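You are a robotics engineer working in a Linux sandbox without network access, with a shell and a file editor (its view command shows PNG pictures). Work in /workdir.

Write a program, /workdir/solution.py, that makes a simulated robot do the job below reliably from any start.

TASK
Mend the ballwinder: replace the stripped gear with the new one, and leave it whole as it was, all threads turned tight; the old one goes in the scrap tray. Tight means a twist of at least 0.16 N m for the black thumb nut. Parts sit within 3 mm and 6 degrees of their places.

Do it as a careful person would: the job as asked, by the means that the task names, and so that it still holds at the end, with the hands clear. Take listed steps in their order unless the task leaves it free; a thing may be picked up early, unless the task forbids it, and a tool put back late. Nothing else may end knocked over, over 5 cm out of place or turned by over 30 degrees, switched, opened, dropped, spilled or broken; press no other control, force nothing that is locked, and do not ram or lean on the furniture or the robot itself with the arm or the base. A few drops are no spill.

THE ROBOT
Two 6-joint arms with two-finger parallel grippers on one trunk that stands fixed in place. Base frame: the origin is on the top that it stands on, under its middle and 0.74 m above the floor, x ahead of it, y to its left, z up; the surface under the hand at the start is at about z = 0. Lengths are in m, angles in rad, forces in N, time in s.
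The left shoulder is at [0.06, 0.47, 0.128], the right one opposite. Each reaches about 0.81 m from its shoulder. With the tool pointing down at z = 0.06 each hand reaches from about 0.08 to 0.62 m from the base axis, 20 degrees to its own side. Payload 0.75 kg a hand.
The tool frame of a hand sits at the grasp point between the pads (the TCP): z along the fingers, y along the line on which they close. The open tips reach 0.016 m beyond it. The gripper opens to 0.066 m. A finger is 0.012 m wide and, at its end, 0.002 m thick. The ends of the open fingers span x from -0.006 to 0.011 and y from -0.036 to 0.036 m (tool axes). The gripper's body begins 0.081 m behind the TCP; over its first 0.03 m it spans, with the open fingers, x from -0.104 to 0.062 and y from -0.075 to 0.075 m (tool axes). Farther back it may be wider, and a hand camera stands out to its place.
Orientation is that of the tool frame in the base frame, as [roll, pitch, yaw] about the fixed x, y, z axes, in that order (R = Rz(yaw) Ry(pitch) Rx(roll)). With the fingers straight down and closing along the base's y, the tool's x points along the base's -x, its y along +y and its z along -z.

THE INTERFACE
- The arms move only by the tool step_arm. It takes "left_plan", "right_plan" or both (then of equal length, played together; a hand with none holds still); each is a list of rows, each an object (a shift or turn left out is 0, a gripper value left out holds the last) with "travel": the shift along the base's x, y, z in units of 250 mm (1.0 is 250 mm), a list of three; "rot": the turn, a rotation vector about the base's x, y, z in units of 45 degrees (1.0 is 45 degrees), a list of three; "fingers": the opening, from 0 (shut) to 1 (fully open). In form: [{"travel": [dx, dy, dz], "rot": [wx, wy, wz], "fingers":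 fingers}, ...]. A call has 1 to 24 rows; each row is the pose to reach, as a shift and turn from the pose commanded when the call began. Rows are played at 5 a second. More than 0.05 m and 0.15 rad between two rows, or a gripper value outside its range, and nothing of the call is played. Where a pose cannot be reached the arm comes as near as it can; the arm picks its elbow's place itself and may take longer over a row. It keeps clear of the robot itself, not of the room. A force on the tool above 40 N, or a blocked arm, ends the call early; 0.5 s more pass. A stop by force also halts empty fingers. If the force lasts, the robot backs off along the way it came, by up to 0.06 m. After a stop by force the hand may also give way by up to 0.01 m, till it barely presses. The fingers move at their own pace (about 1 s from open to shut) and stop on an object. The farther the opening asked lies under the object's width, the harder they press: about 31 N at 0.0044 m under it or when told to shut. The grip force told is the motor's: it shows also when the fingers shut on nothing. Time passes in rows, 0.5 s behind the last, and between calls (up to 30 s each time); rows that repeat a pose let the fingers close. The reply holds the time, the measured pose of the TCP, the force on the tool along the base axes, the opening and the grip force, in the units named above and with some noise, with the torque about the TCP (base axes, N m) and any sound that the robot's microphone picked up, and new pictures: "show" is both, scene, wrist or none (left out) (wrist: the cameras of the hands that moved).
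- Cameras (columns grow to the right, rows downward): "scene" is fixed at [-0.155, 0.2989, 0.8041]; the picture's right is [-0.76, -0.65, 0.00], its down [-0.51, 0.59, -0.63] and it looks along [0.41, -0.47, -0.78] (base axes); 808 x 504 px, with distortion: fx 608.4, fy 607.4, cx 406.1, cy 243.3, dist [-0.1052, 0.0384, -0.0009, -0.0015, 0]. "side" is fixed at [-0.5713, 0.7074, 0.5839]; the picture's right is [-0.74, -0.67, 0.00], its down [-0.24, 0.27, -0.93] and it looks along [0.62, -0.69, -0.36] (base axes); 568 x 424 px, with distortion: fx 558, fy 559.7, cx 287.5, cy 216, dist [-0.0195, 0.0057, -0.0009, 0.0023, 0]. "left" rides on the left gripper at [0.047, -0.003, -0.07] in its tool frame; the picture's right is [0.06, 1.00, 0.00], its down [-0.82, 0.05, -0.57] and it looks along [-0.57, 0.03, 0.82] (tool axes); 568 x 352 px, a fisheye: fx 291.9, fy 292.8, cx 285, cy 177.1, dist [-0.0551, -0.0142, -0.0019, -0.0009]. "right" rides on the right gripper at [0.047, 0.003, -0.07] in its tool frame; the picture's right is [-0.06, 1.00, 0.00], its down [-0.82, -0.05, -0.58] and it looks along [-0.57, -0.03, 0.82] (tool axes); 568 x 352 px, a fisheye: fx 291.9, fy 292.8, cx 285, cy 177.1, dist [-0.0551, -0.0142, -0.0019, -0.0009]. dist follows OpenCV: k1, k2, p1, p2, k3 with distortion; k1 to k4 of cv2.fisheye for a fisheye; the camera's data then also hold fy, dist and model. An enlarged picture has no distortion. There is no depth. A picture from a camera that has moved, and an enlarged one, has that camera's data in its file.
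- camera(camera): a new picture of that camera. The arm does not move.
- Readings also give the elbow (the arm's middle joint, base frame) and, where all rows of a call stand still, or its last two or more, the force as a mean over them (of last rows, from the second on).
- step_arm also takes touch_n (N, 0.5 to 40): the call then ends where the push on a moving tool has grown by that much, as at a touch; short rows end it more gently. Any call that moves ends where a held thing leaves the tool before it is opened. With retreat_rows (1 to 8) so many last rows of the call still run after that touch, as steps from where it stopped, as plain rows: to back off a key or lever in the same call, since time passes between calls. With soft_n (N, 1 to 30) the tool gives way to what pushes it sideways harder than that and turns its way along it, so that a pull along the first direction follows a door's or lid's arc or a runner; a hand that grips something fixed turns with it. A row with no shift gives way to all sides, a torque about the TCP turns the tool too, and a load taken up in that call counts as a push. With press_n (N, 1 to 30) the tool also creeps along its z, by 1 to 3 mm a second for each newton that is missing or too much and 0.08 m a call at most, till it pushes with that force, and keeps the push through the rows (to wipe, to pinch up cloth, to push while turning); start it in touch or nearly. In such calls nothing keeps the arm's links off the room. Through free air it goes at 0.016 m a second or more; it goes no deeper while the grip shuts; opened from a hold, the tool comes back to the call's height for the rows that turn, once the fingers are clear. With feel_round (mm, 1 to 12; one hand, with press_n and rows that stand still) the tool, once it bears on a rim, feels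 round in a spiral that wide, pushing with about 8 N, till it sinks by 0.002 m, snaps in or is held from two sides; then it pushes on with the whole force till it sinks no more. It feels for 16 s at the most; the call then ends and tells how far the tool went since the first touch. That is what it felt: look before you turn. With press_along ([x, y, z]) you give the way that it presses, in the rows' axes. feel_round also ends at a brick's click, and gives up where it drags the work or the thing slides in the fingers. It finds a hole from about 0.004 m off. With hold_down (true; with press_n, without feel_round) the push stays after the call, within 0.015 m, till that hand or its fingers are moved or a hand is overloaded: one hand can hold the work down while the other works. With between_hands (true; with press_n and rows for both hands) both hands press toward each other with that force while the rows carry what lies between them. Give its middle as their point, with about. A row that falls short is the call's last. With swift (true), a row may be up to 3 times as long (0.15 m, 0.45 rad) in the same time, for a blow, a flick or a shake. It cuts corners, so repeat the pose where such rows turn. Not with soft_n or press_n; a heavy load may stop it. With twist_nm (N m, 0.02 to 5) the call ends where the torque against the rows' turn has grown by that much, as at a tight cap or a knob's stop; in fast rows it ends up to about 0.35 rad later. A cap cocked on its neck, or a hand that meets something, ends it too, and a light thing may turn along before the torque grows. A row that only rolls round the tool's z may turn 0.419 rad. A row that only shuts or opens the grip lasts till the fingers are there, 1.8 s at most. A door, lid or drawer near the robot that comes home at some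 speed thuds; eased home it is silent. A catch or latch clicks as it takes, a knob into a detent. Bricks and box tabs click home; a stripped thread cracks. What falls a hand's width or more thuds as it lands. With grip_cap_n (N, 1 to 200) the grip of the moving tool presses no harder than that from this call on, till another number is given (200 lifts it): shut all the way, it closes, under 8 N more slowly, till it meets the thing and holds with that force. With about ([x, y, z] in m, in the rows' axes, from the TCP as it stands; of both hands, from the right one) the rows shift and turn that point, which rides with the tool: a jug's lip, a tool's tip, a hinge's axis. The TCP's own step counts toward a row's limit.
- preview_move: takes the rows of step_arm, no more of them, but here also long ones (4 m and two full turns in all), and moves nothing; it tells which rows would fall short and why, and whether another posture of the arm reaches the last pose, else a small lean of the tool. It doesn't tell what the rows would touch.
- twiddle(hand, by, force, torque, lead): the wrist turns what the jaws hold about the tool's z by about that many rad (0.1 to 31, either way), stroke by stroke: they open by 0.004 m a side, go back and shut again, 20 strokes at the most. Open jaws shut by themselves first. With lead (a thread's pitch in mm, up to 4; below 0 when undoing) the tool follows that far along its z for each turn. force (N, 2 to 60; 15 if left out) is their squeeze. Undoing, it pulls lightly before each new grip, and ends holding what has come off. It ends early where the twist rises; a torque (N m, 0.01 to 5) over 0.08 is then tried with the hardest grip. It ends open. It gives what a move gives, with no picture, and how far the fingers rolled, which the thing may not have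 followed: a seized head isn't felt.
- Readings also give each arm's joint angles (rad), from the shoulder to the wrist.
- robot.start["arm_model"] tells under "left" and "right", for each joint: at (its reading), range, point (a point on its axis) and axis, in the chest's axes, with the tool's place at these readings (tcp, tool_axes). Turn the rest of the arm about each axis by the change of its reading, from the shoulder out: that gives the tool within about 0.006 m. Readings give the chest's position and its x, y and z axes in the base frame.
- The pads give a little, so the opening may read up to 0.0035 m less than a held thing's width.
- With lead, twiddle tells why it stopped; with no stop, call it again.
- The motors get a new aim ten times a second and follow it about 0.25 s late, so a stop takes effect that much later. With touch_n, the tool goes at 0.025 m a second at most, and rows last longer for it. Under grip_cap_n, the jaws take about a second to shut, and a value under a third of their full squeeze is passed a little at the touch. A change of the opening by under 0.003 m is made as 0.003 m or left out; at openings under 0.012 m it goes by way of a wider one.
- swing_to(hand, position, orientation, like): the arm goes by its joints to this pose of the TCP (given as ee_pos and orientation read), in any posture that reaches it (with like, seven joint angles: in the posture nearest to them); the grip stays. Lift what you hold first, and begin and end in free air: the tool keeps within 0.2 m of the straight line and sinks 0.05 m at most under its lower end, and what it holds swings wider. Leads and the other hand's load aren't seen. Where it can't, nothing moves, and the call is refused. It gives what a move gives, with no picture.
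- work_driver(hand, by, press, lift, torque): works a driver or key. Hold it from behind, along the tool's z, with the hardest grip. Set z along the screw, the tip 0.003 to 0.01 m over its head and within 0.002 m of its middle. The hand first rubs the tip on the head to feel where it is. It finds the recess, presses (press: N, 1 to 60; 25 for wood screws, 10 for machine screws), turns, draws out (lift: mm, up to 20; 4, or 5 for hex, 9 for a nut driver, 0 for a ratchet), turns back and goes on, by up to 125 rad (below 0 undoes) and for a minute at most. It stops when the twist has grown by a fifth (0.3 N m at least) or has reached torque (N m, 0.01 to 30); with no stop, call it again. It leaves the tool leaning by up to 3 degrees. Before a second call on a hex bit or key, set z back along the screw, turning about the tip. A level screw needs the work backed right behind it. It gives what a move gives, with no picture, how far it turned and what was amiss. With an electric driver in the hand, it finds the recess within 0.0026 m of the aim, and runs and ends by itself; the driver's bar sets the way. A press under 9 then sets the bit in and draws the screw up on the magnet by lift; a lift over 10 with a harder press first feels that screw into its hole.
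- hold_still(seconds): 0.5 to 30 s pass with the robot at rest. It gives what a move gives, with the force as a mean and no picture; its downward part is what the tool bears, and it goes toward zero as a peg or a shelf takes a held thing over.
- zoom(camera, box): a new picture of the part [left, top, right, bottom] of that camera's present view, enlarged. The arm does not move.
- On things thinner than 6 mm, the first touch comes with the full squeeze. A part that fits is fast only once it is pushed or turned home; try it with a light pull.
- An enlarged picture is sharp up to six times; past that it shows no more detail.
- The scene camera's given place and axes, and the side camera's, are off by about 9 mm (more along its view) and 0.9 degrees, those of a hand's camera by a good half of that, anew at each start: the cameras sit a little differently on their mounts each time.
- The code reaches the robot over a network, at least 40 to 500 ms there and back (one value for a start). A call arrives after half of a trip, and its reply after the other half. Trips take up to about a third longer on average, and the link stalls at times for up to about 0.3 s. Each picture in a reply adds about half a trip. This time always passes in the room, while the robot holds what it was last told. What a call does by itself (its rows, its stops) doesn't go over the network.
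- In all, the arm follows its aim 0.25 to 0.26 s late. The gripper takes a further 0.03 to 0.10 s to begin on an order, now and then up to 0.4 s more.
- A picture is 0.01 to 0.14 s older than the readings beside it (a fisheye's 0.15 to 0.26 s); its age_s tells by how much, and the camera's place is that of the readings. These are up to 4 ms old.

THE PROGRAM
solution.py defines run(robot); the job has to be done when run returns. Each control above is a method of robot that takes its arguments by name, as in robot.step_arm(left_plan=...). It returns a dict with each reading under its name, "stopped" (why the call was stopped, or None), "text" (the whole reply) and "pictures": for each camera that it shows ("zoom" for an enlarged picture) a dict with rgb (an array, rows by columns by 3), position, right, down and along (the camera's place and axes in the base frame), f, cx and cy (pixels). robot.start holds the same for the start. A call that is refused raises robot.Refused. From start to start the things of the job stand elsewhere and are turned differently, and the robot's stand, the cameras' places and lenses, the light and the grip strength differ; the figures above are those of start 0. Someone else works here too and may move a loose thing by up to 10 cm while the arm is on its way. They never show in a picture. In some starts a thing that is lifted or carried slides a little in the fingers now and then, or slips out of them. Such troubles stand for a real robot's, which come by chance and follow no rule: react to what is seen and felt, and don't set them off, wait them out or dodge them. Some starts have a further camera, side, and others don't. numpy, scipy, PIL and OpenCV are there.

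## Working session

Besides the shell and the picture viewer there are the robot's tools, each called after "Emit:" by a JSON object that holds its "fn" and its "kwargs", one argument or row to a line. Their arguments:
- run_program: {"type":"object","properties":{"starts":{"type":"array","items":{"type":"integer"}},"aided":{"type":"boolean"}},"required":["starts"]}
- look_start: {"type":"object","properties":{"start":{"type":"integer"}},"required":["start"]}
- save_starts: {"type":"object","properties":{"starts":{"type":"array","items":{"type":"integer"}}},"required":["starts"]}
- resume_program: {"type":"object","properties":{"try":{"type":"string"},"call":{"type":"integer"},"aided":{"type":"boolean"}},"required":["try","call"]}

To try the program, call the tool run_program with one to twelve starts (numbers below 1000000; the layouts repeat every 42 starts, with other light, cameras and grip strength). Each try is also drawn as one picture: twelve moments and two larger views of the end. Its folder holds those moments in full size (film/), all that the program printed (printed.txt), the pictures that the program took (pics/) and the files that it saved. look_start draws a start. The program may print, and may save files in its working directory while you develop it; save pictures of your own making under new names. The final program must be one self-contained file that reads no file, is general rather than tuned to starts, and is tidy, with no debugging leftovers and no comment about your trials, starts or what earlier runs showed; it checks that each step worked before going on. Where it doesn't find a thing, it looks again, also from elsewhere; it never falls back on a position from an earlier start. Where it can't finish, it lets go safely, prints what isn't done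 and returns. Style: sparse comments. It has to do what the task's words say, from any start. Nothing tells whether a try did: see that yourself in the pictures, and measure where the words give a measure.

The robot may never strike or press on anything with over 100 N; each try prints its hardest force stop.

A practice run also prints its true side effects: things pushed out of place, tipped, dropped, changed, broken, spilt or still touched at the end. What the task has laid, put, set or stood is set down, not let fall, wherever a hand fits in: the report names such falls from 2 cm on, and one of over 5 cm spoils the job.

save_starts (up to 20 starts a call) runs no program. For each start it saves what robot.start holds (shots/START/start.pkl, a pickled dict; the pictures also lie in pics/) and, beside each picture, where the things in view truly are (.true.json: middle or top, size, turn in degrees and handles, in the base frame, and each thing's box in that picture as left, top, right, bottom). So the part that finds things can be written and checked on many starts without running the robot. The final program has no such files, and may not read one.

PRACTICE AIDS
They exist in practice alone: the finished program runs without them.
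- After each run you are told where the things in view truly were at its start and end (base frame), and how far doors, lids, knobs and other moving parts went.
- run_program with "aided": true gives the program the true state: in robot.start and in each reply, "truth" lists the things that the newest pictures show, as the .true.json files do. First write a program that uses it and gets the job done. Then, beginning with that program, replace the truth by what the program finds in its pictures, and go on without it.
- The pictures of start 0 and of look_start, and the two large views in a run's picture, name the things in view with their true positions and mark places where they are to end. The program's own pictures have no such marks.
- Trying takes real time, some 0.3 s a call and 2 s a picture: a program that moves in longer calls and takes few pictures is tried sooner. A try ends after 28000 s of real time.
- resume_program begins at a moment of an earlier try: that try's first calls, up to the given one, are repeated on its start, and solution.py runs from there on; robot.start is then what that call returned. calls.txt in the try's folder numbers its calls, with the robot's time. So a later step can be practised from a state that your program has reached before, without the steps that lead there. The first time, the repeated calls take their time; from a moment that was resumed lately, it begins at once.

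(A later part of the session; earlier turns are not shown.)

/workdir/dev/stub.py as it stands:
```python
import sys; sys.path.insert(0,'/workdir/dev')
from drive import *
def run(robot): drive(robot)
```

Emit:
{"fn": "run_program", "kwargs": {
  "starts": [138,139,140,141,142,143,144,145,146,147,148,149]
}}

```text
start 138: the program ran to its end; ended at 1415 s after 1233 calls; force stops 0; side effects: none; picture: runs/051_start138/film.png
truly, at the start (base frame, m): large drive gear middle [0.14, 0.097, 0.035], turned -90.0 degrees; spindle pinion middle [0.14, 0.009, 0.035], turned -90.0 degrees; new gear middle [-0.002, -0.089, 0.01], turned -161.0 degrees; bridge plate middle [0.14, 0.05, 0.042], turned -90.0 degrees; black thumb nut middle [0.14, 0.15, 0.052], turned -90.0 degrees; black thumb nut middle [0.14, -0.05, 0.052], turned -90.0 degrees; ballwinder crank middle [0.119, 0.097, 0.073], turned -90.0 degrees; winding cone middle [0.14, 0.009, 0.094], turned -90.0 degrees; stripped gear middle [0.14, 0.041, 0.028], turned -90.0 degrees; scrap tray top [0.305, -0.284, 0.004], turned -105.0 degrees; scrap tray middle [0.305, -0.284, 0.013], turned -105.0 degrees; leaflet middle [0.36, 0.124, 0.133], turned -73.0 degrees; ballwinder base middle [0.14, 0.05, 0.029], turned -90.0 degrees
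truly, at the end (base frame, m): large drive gear middle [0.138, 0.091, 0.035], turned -90.0 degrees; spindle pinion middle [0.136, 0.003, 0.035], turned -106.0 degrees; new gear middle [0.137, 0.036, 0.028], turned -22.0 degrees; bridge plate middle [0.137, 0.044, 0.042], turned -91.0 degrees; black thumb nut middle [0.139, 0.144, 0.052], turned 151.0 degrees; black thumb nut middle [0.135, -0.056, 0.052], turned 78.0 degrees; ballwinder crank middle [0.118, 0.091, 0.073], turned -91.0 degrees; winding cone middle [0.136, 0.003, 0.094], turned 46.0 degrees; stripped gear middle [0.306, -0.287, 0.014], turned -174.0 degrees; scrap tray top [0.305, -0.284, 0.004], turned -105.0 degrees; scrap tray middle [0.305, -0.284, 0.013], turned -105.0 degrees; leaflet middle [0.36, 0.124, 0.133], turned -73.0 degrees; ballwinder base middle [0.137, 0.044, 0.029], turned -91.0 degrees
The ballwinder is mended and the stripped gear is in the scrap tray.

start 139: the program ran to its end; ended at 1790 s after 1290 calls; force stops 0; side effects: none; picture: runs/051_start139/film.png
truly, at the start (base frame, m): large drive gear middle [0.14, 0.097, 0.035], turned -90.0 degrees; spindle pinion middle [0.14, 0.009, 0.035], turned -90.0 degrees; new gear middle [0.011, -0.131, 0.01], turned 50.0 degrees; bridge plate middle [0.14, 0.05, 0.042], turned -90.0 degrees; black thumb nut middle [0.14, 0.15, 0.052], turned -90.0 degrees; black thumb nut middle [0.14, -0.05, 0.052], turned -90.0 degrees; ballwinder crank middle [0.119, 0.097, 0.073], turned -90.0 degrees; winding cone middle [0.14, 0.009, 0.094], turned -90.0 degrees; stripped gear middle [0.14, 0.041, 0.028], turned -90.0 degrees; scrap tray top [0.116, -0.231, 0.004], turned 4.0 degrees; leaflet middle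 [0.418, 0.133, 0.133], turned -105.0 degrees; scrap tray middle [0.116, -0.231, 0.013], turned 4.0 degrees; ballwinder base middle [0.14, 0.05, 0.029], turned -90.0 degrees
truly, at the end (base frame, m): large drive gear middle [0.138, 0.099, 0.035], turned -87.0 degrees; spindle pinion middle [0.138, 0.011, 0.035], turned -75.0 degrees; new gear middle [0.138, 0.043, 0.028], turned 91.0 degrees; bridge plate middle [0.138, 0.051, 0.042], turned -90.0 degrees; black thumb nut middle [0.137, 0.152, 0.052], turned 156.0 degrees; black thumb nut middle [0.138, -0.048, 0.052], turned -49.0 degrees; ballwinder crank middle [0.117, 0.099, 0.073], turned -90.0 degrees; winding cone middle [0.138, 0.011, 0.094], turned 32.0 degrees; stripped gear middle [0.117, -0.226, 0.014], turned -95.0 degrees; scrap tray top [0.116, -0.231, 0.004], turned 4.0 degrees; scrap tray middle [0.116, -0.231, 0.013], turned 4.0 degrees; leaflet middle [0.418, 0.133, 0.133], turned -105.0 degrees; ballwinder base middle [0.138, 0.052, 0.029], turned -90.0 degrees
Setback: the fingers have left the nut by the cone.
The ballwinder is mended and the stripped gear is in the scrap tray.

start 140: the program ran to its end; ended at 1369 s after 1182 calls; force stops 0; side effects: none; picture: runs/051_start140/film.png
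truly, at the start (base frame, m): large drive gear middle [0.14, 0.097, 0.035], turned -90.0 degrees; spindle pinion middle [0.14, 0.009, 0.035], turned -90.0 degrees; new gear middle [0.215, -0.158, 0.01], turned -145.0 degrees; bridge plate middle [0.14, 0.05, 0.042], turned -90.0 degrees; black thumb nut middle [0.14, 0.15, 0.052], turned -90.0 degrees; black thumb nut middle [0.14, -0.05, 0.052], turned -90.0 degrees; ballwinder crank middle [0.119, 0.097, 0.073], turned -90.0 degrees; winding cone middle [0.14, 0.009, 0.094], turned -90.0 degrees; stripped gear middle [0.14, 0.041, 0.028], turned -90.0 degrees; scrap tray top [0.096, -0.268, 0.004], turned 59.0 degrees; leaflet middle [0.415, 0.137, 0.133], turned -96.0 degrees; ballwinder base middle [0.14, 0.05, 0.029], turned -90.0 degrees; scrap tray middle [0.096, -0.268, 0.013], turned 59.0 degrees
truly, at the end (base frame, m): large drive gear middle [0.137, 0.098, 0.035], turned -89.0 degrees; spindle pinion middle [0.137, 0.01, 0.035], turned -82.0 degrees; new gear middle [0.137, 0.042, 0.028], turned -122.0 degrees; bridge plate middle [0.137, 0.05, 0.042], turned -89.0 degrees; black thumb nut middle [0.136, 0.151, 0.052], turned 113.0 degrees; black thumb nut middle [0.138, -0.049, 0.052], turned -107.0 degrees; ballwinder crank middle [0.116, 0.098, 0.073], turned -89.0 degrees; winding cone middle [0.137, 0.01, 0.094], turned 35.0 degrees; stripped gear middle [0.1, -0.262, 0.014], turned -72.0 degrees; scrap tray top [0.096, -0.268, 0.004], turned 59.0 degrees; scrap tray middle [0.096, -0.268, 0.013], turned 59.0 degrees; leaflet middle [0.415, 0.137, 0.133], turned -96.0 degrees; ballwinder base middle [0.137, 0.051, 0.029], turned -89.0 degrees
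The ballwinder is mended and the stripped gear is in the scrap tray.

start 141: the program ran to its end; ended at 1294 s after 1302 calls; force stops 0; side effects: none; picture: runs/051_start141/film.png
truly, at the start (base frame, m): large drive gear middle [0.14, 0.097, 0.035], turned -90.0 degrees; spindle pinion middle [0.14, 0.009, 0.035], turned -90.0 degrees; new gear middle [0.013, -0.097, 0.01], turned 48.0 degrees; bridge plate middle [0.14, 0.05, 0.042], turned -90.0 degrees; black thumb nut middle [0.14, 0.15, 0.052], turned -90.0 degrees; black thumb nut middle [0.14, -0.05, 0.052], turned -90.0 degrees; ballwinder crank middle [0.119, 0.097, 0.073], turned -90.0 degrees; winding cone middle [0.14, 0.009, 0.094], turned -90.0 degrees; stripped gear middle [0.14, 0.041, 0.028], turned -90.0 degrees; scrap tray top [0.14, -0.237, 0.004], turned -2.0 degrees; leaflet middle [0.352, -0.018, 0.133], turned -97.0 degrees; scrap tray middle [0.14, -0.237, 0.013], turned -2.0 degrees; ballwinder base middle [0.14, 0.05, 0.029], turned -90.0 degrees
truly, at the end (base frame, m): large drive gear middle [0.138, 0.095, 0.035], turned -90.0 degrees; spindle pinion middle [0.137, 0.007, 0.035], turned -75.0 degrees; new gear middle [0.137, 0.04, 0.028], turned -150.0 degrees; bridge plate middle [0.138, 0.048, 0.042], turned -90.0 degrees; black thumb nut middle [0.138, 0.148, 0.052], turned 53.0 degrees; black thumb nut middle [0.137, -0.052, 0.052], turned -85.0 degrees; ballwinder crank middle [0.117, 0.095, 0.073], turned -90.0 degrees; winding cone middle [0.137, 0.007, 0.094], turned 24.0 degrees; stripped gear middle [0.142, -0.236, 0.014], turned -129.0 degrees; scrap tray top [0.141, -0.237, 0.004], turned -2.0 degrees; scrap tray middle [0.141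, -0.237, 0.013], turned -2.0 degrees; ballwinder base middle [0.137, 0.048, 0.029], turned -90.0 degrees; leaflet middle [0.352, -0.018, 0.133], turned -97.0 degrees
Setback: the right arm was stopped on its way.
Setback: the bridge isn't where it was.
The ballwinder is mended and the stripped gear is in the scrap tray.

start 142: the program ran to its end; ended at 1856 s after 1263 calls; force stops 0; side effects: none; picture: runs/051_start142/film.png
truly, at the start (base frame, m): large drive gear middle [0.14, 0.097, 0.035], turned -90.0 degrees; spindle pinion middle [0.14, 0.009, 0.035], turned -90.0 degrees; new gear middle [0.27, -0.146, 0.01], turned -64.0 degrees; bridge plate middle [0.14, 0.05, 0.042], turned -90.0 degrees; black thumb nut middle [0.14, 0.15, 0.052], turned -90.0 degrees; black thumb nut middle [0.14, -0.05, 0.052], turned -90.0 degrees; ballwinder crank middle [0.119, 0.097, 0.073], turned -90.0 degrees; winding cone middle [0.14, 0.009, 0.094], turned -90.0 degrees; stripped gear middle [0.14, 0.041, 0.028], turned -90.0 degrees; scrap tray top [0.201, -0.292, 0.004], turned -116.0 degrees; leaflet middle [0.413, 0.167, 0.133], turned -76.0 degrees; ballwinder base middle [0.14, 0.05, 0.029], turned -90.0 degrees; scrap tray middle [0.201, -0.292, 0.013], turned -116.0 degrees
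truly, at the end (base frame, m): large drive gear middle [0.139, 0.096, 0.035], turned -90.0 degrees; spindle pinion middle [0.139, 0.008, 0.035], turned -94.0 degrees; new gear middle [0.139, 0.04, 0.028], turned -45.0 degrees; bridge plate middle [0.139, 0.048, 0.042], turned -90.0 degrees; black thumb nut middle [0.14, 0.149, 0.052], turned 21.0 degrees; black thumb nut middle [0.138, -0.051, 0.052], turned 34.0 degrees; ballwinder crank middle [0.119, 0.096, 0.073], turned -91.0 degrees; winding cone middle [0.139, 0.008, 0.094], turned 33.0 degrees; stripped gear middle [0.204, -0.292, 0.014], turned 170.0 degrees; scrap tray top [0.201, -0.292, 0.004], turned -116.0 degrees; scrap tray middle [0.201, -0.292, 0.013], turned -116.0 degrees; leaflet middle [0.413, 0.167, 0.133], turned -76.0 degrees; ballwinder base middle [0.139, 0.049, 0.029], turned -90.0 degrees
The ballwinder is mended and the stripped gear is in the scrap tray.

start 143: the program ran to its end; ended at 1455 s after 1231 calls; force stops 0; side effects: none; picture: runs/051_start143/film.png
truly, at the start (base frame, m): large drive gear middle [0.14, 0.097, 0.035], turned -90.0 degrees; spindle pinion middle [0.14, 0.009, 0.035], turned -90.0 degrees; new gear middle [0.263, -0.09, 0.01], turned -81.0 degrees; bridge plate middle [0.14, 0.05, 0.042], turned -90.0 degrees; black thumb nut middle [0.14, 0.15, 0.052], turned -90.0 degrees; black thumb nut middle [0.14, -0.05, 0.052], turned -90.0 degrees; ballwinder crank middle [0.119, 0.097, 0.073], turned -90.0 degrees; winding cone middle [0.14, 0.009, 0.094], turned -90.0 degrees; stripped gear middle [0.14, 0.041, 0.028], turned -90.0 degrees; scrap tray top [0.119, -0.282, 0.004], turned -81.0 degrees; leaflet middle [0.43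, -0.038, 0.133], turned -85.0 degrees; ballwinder base middle [0.14, 0.05, 0.029], turned -90.0 degrees; scrap tray middle [0.119, -0.282, 0.013], turned -81.0 degrees
truly, at the end (base frame, m): large drive gear middle [0.137, 0.096, 0.035], turned -89.0 degrees; spindle pinion middle [0.136, 0.008, 0.035], turned -74.0 degrees; new gear middle [0.137, 0.041, 0.028], turned -37.0 degrees; bridge plate middle [0.137, 0.048, 0.042], turned -90.0 degrees; black thumb nut middle [0.138, 0.149, 0.052], turned 141.0 degrees; black thumb nut middle [0.136, -0.051, 0.052], turned -25.0 degrees; ballwinder crank middle [0.117, 0.096, 0.073], turned -90.0 degrees; winding cone middle [0.136, 0.008, 0.094], turned 31.0 degrees; stripped gear middle [0.12, -0.283, 0.014], turned -159.0 degrees; scrap tray top [0.119, -0.282, 0.004], turned -81.0 degrees; scrap tray middle [0.119, -0.282, 0.013], turned -81.0 degrees; ballwinder base middle [0.137, 0.049, 0.029], turned -90.0 degrees; leaflet middle [0.43, -0.038, 0.133], turned -85.0 degrees
The ballwinder is mended and the stripped gear is in the scrap tray.

start 144: the program ran to its end; ended at 1222 s after 1235 calls; force stops 0; side effects: none; picture: runs/051_start144/film.png
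truly, at the start (base frame, m): large drive gear middle [0.14, 0.097, 0.035], turned -90.0 degrees; spindle pinion middle [0.14, 0.009, 0.035], turned -90.0 degrees; new gear middle [0.073, -0.177, 0.01], turned 106.0 degrees; bridge plate middle [0.14, 0.05, 0.042], turned -90.0 degrees; black thumb nut middle [0.14, 0.15, 0.052], turned -90.0 degrees; black thumb nut middle [0.14, -0.05, 0.052], turned -90.0 degrees; ballwinder crank middle [0.119, 0.097, 0.073], turned -90.0 degrees; winding cone middle [0.14, 0.009, 0.094], turned -90.0 degrees; stripped gear middle [0.14, 0.041, 0.028], turned -90.0 degrees; scrap tray top [0.219, -0.328, 0.004], turned -113.0 degrees; leaflet middle [0.322, 0.077, 0.133], turned -91.0 degrees; ballwinder base middle [0.14, 0.05, 0.029], turned -90.0 degrees; scrap tray middle [0.219, -0.328, 0.013], turned -113.0 degrees
truly, at the end (base frame, m): large drive gear middle [0.137, 0.098, 0.035], turned -87.0 degrees; spindle pinion middle [0.139, 0.01, 0.035], turned -79.0 degrees; new gear middle [0.138, 0.043, 0.028], turned 130.0 degrees; bridge plate middle [0.139, 0.051, 0.042], turned -89.0 degrees; black thumb nut middle [0.136, 0.151, 0.052], turned 142.0 degrees; black thumb nut middle [0.14, -0.049, 0.052], turned 172.0 degrees; ballwinder crank middle [0.117, 0.098, 0.073], turned -89.0 degrees; winding cone middle [0.139, 0.01, 0.094], turned 37.0 degrees; stripped gear middle [0.222, -0.329, 0.014], turned 171.0 degrees; scrap tray top [0.219, -0.328, 0.004], turned -113.0 degrees; scrap tray middle [0.219, -0.328, 0.013], turned -113.0 degrees; leaflet middle [0.322, 0.077, 0.133], turned -91.0 degrees; ballwinder base middle [0.138, 0.051, 0.029], turned -89.0 degrees
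The ballwinder is mended and the stripped gear is in the scrap tray.

start 145: the program ran to its end; ended at 1550 s after 1287 calls; force stops 0; side effects: none; picture: runs/051_start145/film.png
truly, at the start (base frame, m): large drive gear middle [0.14, 0.097, 0.035], turned -90.0 degrees; spindle pinion middle [0.14, 0.009, 0.035], turned -90.0 degrees; new gear middle [0.139, -0.16, 0.01], turned 91.0 degrees; bridge plate middle [0.14, 0.05, 0.042], turned -90.0 degrees; black thumb nut middle [0.14, 0.15, 0.052], turned -90.0 degrees; black thumb nut middle [0.14, -0.05, 0.052], turned -90.0 degrees; ballwinder crank middle [0.119, 0.097, 0.073], turned -90.0 degrees; winding cone middle [0.14, 0.009, 0.094], turned -90.0 degrees; stripped gear middle [0.14, 0.041, 0.028], turned -90.0 degrees; scrap tray top [0.283, -0.296, 0.004], turned -77.0 degrees; leaflet middle [0.443, 0.148, 0.133], turned -83.0 degrees; scrap tray middle [0.283, -0.296, 0.013], turned -77.0 degrees; ballwinder base middle [0.14, 0.05, 0.029], turned -90.0 degrees
truly, at the end (base frame, m): large drive gear middle [0.138, 0.093, 0.035], turned -89.0 degrees; spindle pinion middle [0.137, 0.005, 0.035], turned -86.0 degrees; new gear middle [0.137, 0.038, 0.028], turned 98.0 degrees; bridge plate middle [0.137, 0.046, 0.042], turned -91.0 degrees; black thumb nut middle [0.139, 0.147, 0.052], turned -121.0 degrees; black thumb nut middle [0.135, -0.053, 0.052], turned 37.0 degrees; ballwinder crank middle [0.117, 0.094, 0.073], turned -91.0 degrees; winding cone middle [0.137, 0.005, 0.094], turned 31.0 degrees; stripped gear middle [0.283, -0.298, 0.014], turned -144.0 degrees; scrap tray top [0.283, -0.296, 0.004], turned -77.0 degrees; scrap tray middle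 [0.283, -0.296, 0.013], turned -77.0 degrees; leaflet middle [0.443, 0.148, 0.133], turned -83.0 degrees; ballwinder base middle [0.137, 0.047, 0.029], turned -91.0 degrees
The ballwinder is mended and the stripped gear is in the scrap tray.

start 146: the program ran to its end; ended at 1593 s after 1210 calls; force stops 0; side effects: none; picture: runs/051_start146/film.png
truly, at the start (base frame, m): large drive gear middle [0.14, 0.097, 0.035], turned -90.0 degrees; spindle pinion middle [0.14, 0.009, 0.035], turned -90.0 degrees; new gear middle [0.003, -0.14, 0.01], turned -6.0 degrees; bridge plate middle [0.14, 0.05, 0.042], turned -90.0 degrees; black thumb nut middle [0.14, 0.15, 0.052], turned -90.0 degrees; black thumb nut middle [0.14, -0.05, 0.052], turned -90.0 degrees; ballwinder crank middle [0.119, 0.097, 0.073], turned -90.0 degrees; winding cone middle [0.14, 0.009, 0.094], turned -90.0 degrees; stripped gear middle [0.14, 0.041, 0.028], turned -90.0 degrees; scrap tray top [0.176, -0.244, 0.004], turned -51.0 degrees; leaflet middle [0.367, 0.075, 0.133], turned -84.0 degrees; ballwinder base middle [0.14, 0.05, 0.029], turned -90.0 degrees; scrap tray middle [0.176, -0.244, 0.013], turned -51.0 degrees
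truly, at the end (base frame, m): large drive gear middle [0.14, 0.094, 0.035], turned -91.0 degrees; spindle pinion middle [0.139, 0.006, 0.035], turned -82.0 degrees; new gear middle [0.139, 0.039, 0.028], turned 36.0 degrees; bridge plate middle [0.14, 0.046, 0.042], turned -91.0 degrees; black thumb nut middle [0.14, 0.147, 0.052], turned 141.0 degrees; black thumb nut middle [0.138, -0.053, 0.052], turned -143.0 degrees; ballwinder crank middle [0.119, 0.094, 0.073], turned -91.0 degrees; winding cone middle [0.139, 0.006, 0.094], turned 22.0 degrees; stripped gear middle [0.176, -0.244, 0.014], turned -130.0 degrees; scrap tray top [0.176, -0.244, 0.004], turned -51.0 degrees; scrap tray middle [0.176, -0.244, 0.013], turned -51.0 degrees; leaflet middle [0.367, 0.075, 0.133], turned -84.0 degrees; ballwinder base middle [0.139, 0.047, 0.029], turned -91.0 degrees
The ballwinder is mended and the stripped gear is in the scrap tray.

start 147: the program ran to its end; ended at 1509 s after 1461 calls; force stops 0; side effects: none; picture: runs/051_start147/film.png
truly, at the start (base frame, m): large drive gear middle [0.11, -0.147, 0.035], turned 90.0 degrees; spindle pinion middle [0.11, -0.059, 0.035], turned 90.0 degrees; new gear middle [0.239, 0.097, 0.01], turned -23.0 degrees; bridge plate middle [0.11, -0.1, 0.042], turned 90.0 degrees; black thumb nut middle [0.11, -0.2, 0.052], turned 90.0 degrees; black thumb nut middle [0.11, 0.0, 0.052], turned 90.0 degrees; ballwinder crank middle [0.131, -0.147, 0.073], turned 90.0 degrees; winding cone middle [0.11, -0.059, 0.094], turned 90.0 degrees; stripped gear middle [0.11, -0.091, 0.028], turned 90.0 degrees; scrap tray top [0.06, 0.256, 0.004], turned 53.0 degrees; ballwinder base middle [0.11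, -0.1, 0.029], turned 90.0 degrees; scrap tray middle [0.06, 0.256, 0.013], turned 53.0 degrees
truly, at the end (base frame, m): large drive gear middle [0.103, -0.146, 0.035], turned 94.0 degrees; spindle pinion middle [0.097, -0.058, 0.035], turned 102.0 degrees; new gear middle [0.099, -0.091, 0.028], turned -53.0 degrees; bridge plate middle [0.1, -0.099, 0.042], turned 95.0 degrees; black thumb nut middle [0.108, -0.199, 0.052], turned 127.0 degrees; black thumb nut middle [0.092, 0.0, 0.052], turned 139.0 degrees; ballwinder crank middle [0.124, -0.144, 0.073], turned 94.0 degrees; winding cone middle [0.097, -0.058, 0.094], turned -40.0 degrees; stripped gear middle [0.063, 0.253, 0.014], turned 110.0 degrees; scrap tray top [0.06, 0.256, 0.004], turned 53.0 degrees; scrap tray middle [0.06, 0.256, 0.013], turned 53.0 degrees; ballwinder base middle [0.1, -0.099, 0.029], turned 94.0 degrees
Setback: the nut by the cone came off its stud.
Setback: the nut by the cone isn't where it was.
The ballwinder is mended and the stripped gear is in the scrap tray.

start 148: the program ran to its end; ended at 1277 s after 1278 calls; force stops 0; side effects: none; picture: runs/051_start148/film.png
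truly, at the start (base frame, m): large drive gear middle [0.11, -0.147, 0.035], turned 90.0 degrees; spindle pinion middle [0.11, -0.059, 0.035], turned 90.0 degrees; new gear middle [0.162, 0.06, 0.01], turned 35.0 degrees; bridge plate middle [0.11, -0.1, 0.042], turned 90.0 degrees; black thumb nut middle [0.11, -0.2, 0.052], turned 90.0 degrees; black thumb nut middle [0.11, 0.0, 0.052], turned 90.0 degrees; ballwinder crank middle [0.131, -0.147, 0.073], turned 90.0 degrees; winding cone middle [0.11, -0.059, 0.094], turned 90.0 degrees; stripped gear middle [0.11, -0.091, 0.028], turned 90.0 degrees; scrap tray top [0.209, 0.235, 0.004], turned 73.0 degrees; scrap tray middle [0.209, 0.235, 0.013], turned 73.0 degrees
truly, at the end (base frame, m): large drive gear middle [0.109, -0.151, 0.035], turned 90.0 degrees; spindle pinion middle [0.11, -0.063, 0.035], turned 82.0 degrees; new gear middle [0.11, -0.095, 0.028], turned 44.0 degrees; bridge plate middle [0.11, -0.104, 0.042], turned 89.0 degrees; black thumb nut middle [0.109, -0.205, 0.052], turned 106.0 degrees; black thumb nut middle [0.111, -0.005, 0.052], turned 106.0 degrees; ballwinder crank middle [0.13, -0.152, 0.073], turned 89.0 degrees; winding cone middle [0.11, -0.063, 0.094], turned -43.0 degrees; stripped gear middle [0.209, 0.236, 0.014], turned 126.0 degrees; scrap tray top [0.209, 0.235, 0.004], turned 73.0 degrees; scrap tray middle [0.209, 0.235, 0.013], turned 73.0 degrees; ballwinder base middle [0.11, -0.105, 0.029], turned 89.0 degrees
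The ballwinder is mended and the stripped gear is in the scrap tray.

start 149: the program ran to its end; ended at 1445 s after 1243 calls; force stops 0; side effects: none; picture: runs/051_start149/film.png
truly, at the start (base frame, m): large drive gear middle [0.14, 0.097, 0.035], turned -90.0 degrees; spindle pinion middle [0.14, 0.009, 0.035], turned -90.0 degrees; new gear middle [0.119, -0.169, 0.01], turned 58.0 degrees; bridge plate middle [0.14, 0.05, 0.042], turned -90.0 degrees; black thumb nut middle [0.14, 0.15, 0.052], turned -90.0 degrees; black thumb nut middle [0.14, -0.05, 0.052], turned -90.0 degrees; ballwinder crank middle [0.119, 0.097, 0.073], turned -90.0 degrees; winding cone middle [0.14, 0.009, 0.094], turned -90.0 degrees; stripped gear middle [0.14, 0.041, 0.028], turned -90.0 degrees; scrap tray top [0.267, -0.207, 0.004], turned -74.0 degrees; leaflet middle [0.396, 0.176, 0.133], turned -86.0 degrees; scrap tray middle [0.267, -0.207, 0.013], turned -74.0 degrees; ballwinder base middle [0.14, 0.05, 0.029], turned -90.0 degrees
truly, at the end (base frame, m): large drive gear middle [0.139, 0.092, 0.035], turned -91.0 degrees; spindle pinion middle [0.138, 0.004, 0.035], turned -75.0 degrees; new gear middle [0.139, 0.037, 0.028], turned 77.0 degrees; bridge plate middle [0.139, 0.045, 0.042], turned -91.0 degrees; black thumb nut middle [0.14, 0.145, 0.052], turned -145.0 degrees; black thumb nut middle [0.137, -0.055, 0.052], turned 71.0 degrees; ballwinder crank middle [0.118, 0.093, 0.073], turned -91.0 degrees; winding cone middle [0.138, 0.004, 0.094], turned 32.0 degrees; stripped gear middle [0.269, -0.204, 0.014], turned -144.0 degrees; scrap tray top [0.267, -0.207, 0.004], turned -74.0 degrees; scrap tray middle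 [0.267, -0.207, 0.013], turned -74.0 degrees; leaflet middle [0.396, 0.176, 0.133], turned -86.0 degrees; ballwinder base middle [0.139, 0.045, 0.029], turned -91.0 degrees
The ballwinder is mended and the stripped gear is in the scrap tray.
```

```bash
cd /workdir && cp solution.py dev/built_051.py && cmp solution.py runs/051_start141/solution.py && ls runs/051_start141 && cat runs/051_start141/printed.txt && grep -v "step_arm$\|hold_still$\|camera$\|zoom$" runs/051_start141/calls.txt | head; for s in 139 141 147; do echo $s; ls runs/051_start$s/pics | grep "scene.png" | sort -n | tr '\n' ' '; done
```

```text
calls.txt
film
film.png
pics
printed.txt
solution.py
Setback: the right arm was stopped on its way.
Setback: the bridge isn't where it was.
The ballwinder is mended and the stripped gear is in the scrap tray.
139
000_scene.png 011_scene.png 012_scene.png 041_scene.png 118_scene.png 302_scene.png 379_scene.png 539_scene.png 590_scene.png 648_scene.png 711_scene.png 793_scene.png 962_scene.png 1148_scene.png 1208_scene.png 1280_scene.png 1353_scene.png 141
000_scene.png 010_scene.png 011_scene.png 038_scene.png 115_scene.png 305_scene.png 381_scene.png 535_scene.png 585_scene.png 638_scene.png 691_scene.png 761_scene.png 773_scene.png 846_scene.png 1010_scene.png 1203_scene.png 1267_scene.png 1357_scene.png 147
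000_scene.png 010_scene.png 011_scene.png 038_scene.png 116_scene.png 363_scene.png 364_scene.png 504_scene.png 658_scene.png 708_scene.png 768_scene.png 839_scene.png 896_scene.png 1046_scene.png 1061_scene.png 1378_scene.png 1446_scene.png 1519_scene.png 
```

View /workdir/runs/051_start141/film.png

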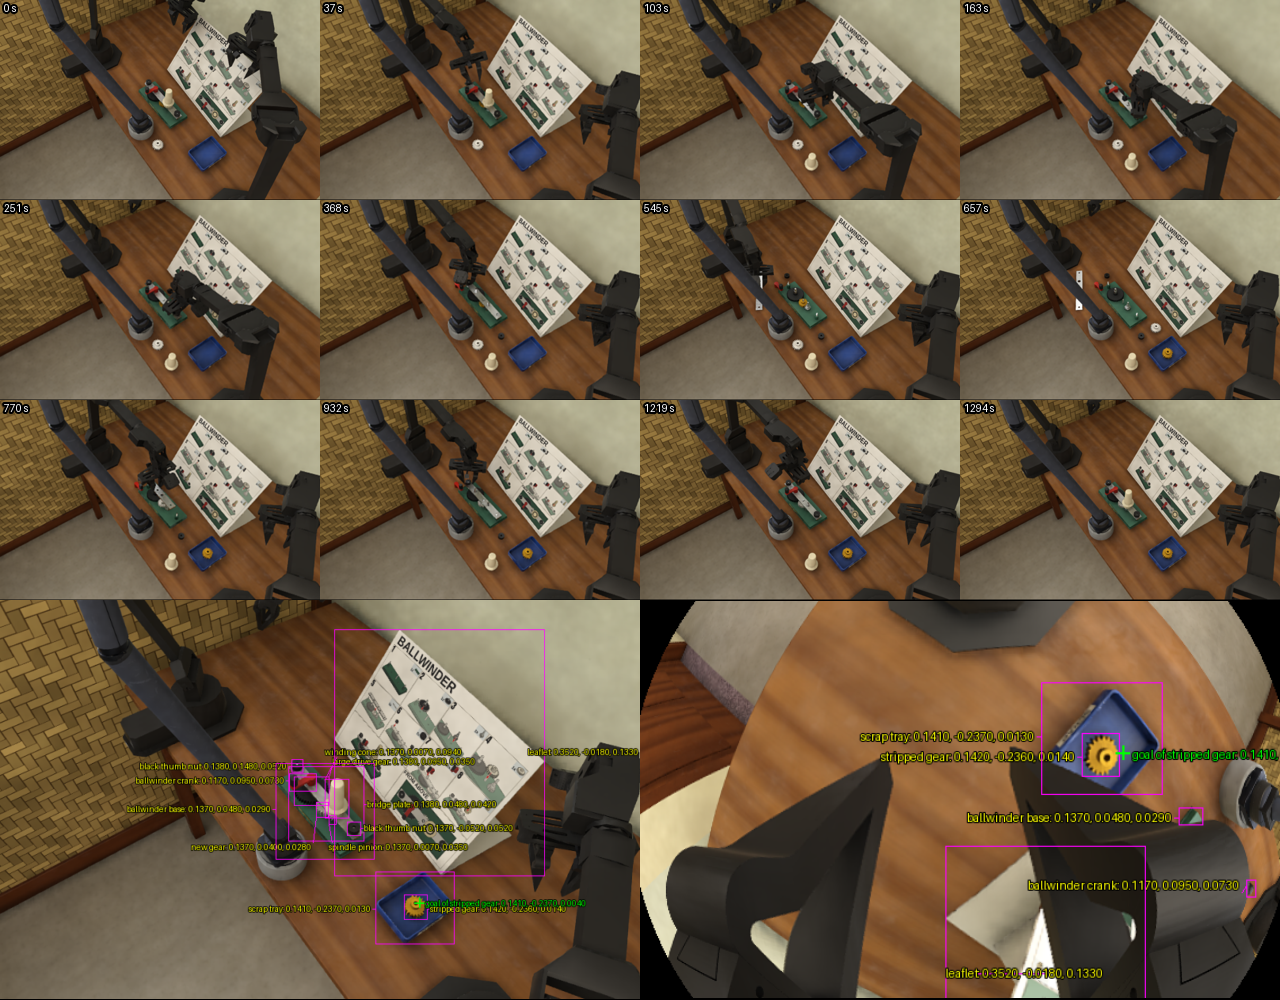

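View /workdir/runs/051_start147/film.png

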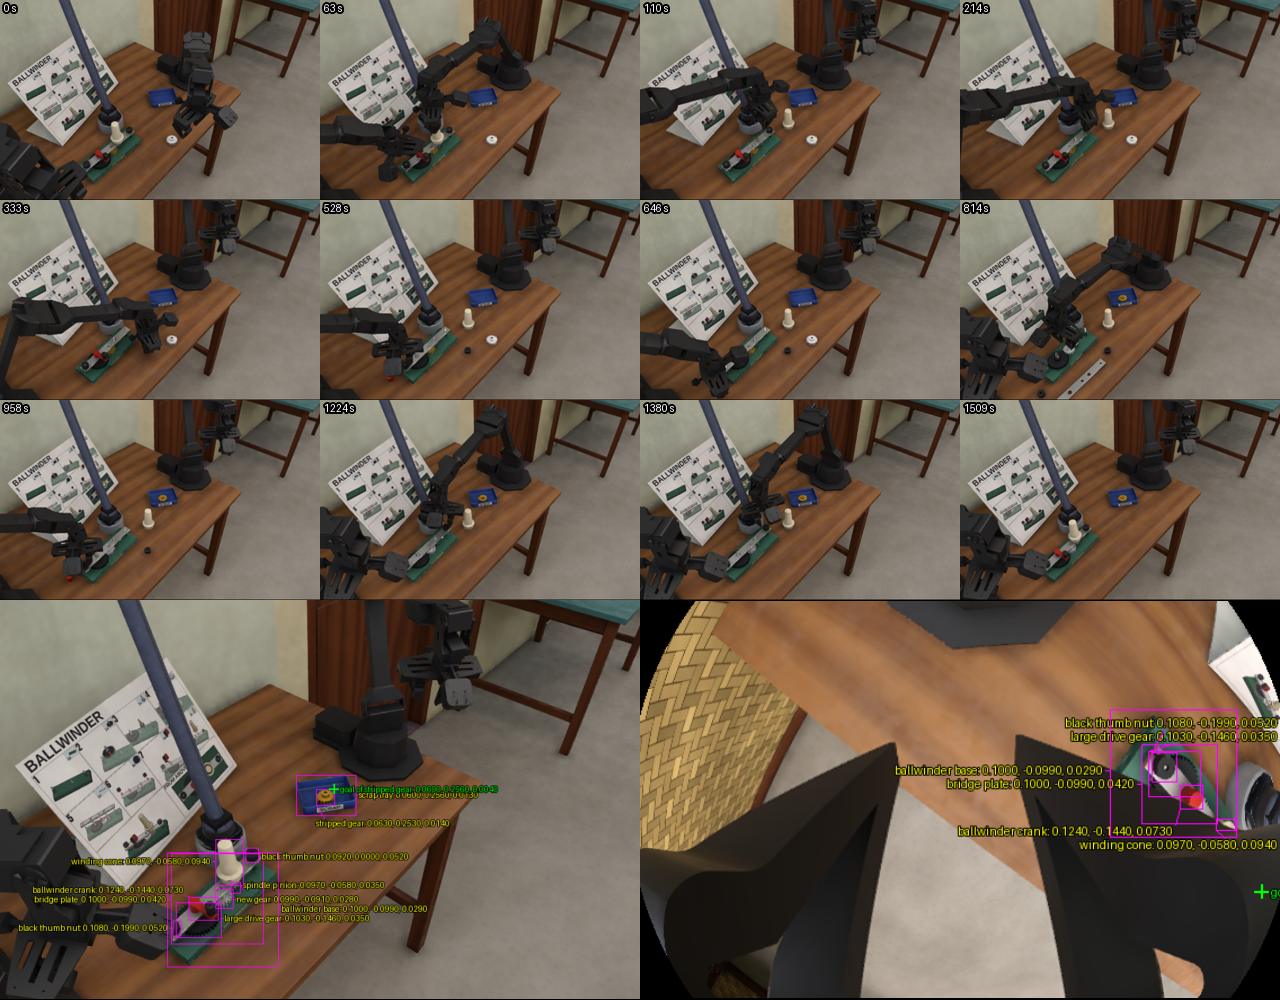

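```bash
cd /workdir && cp dev/stub.py solution.py
```

```text
(no output)
```

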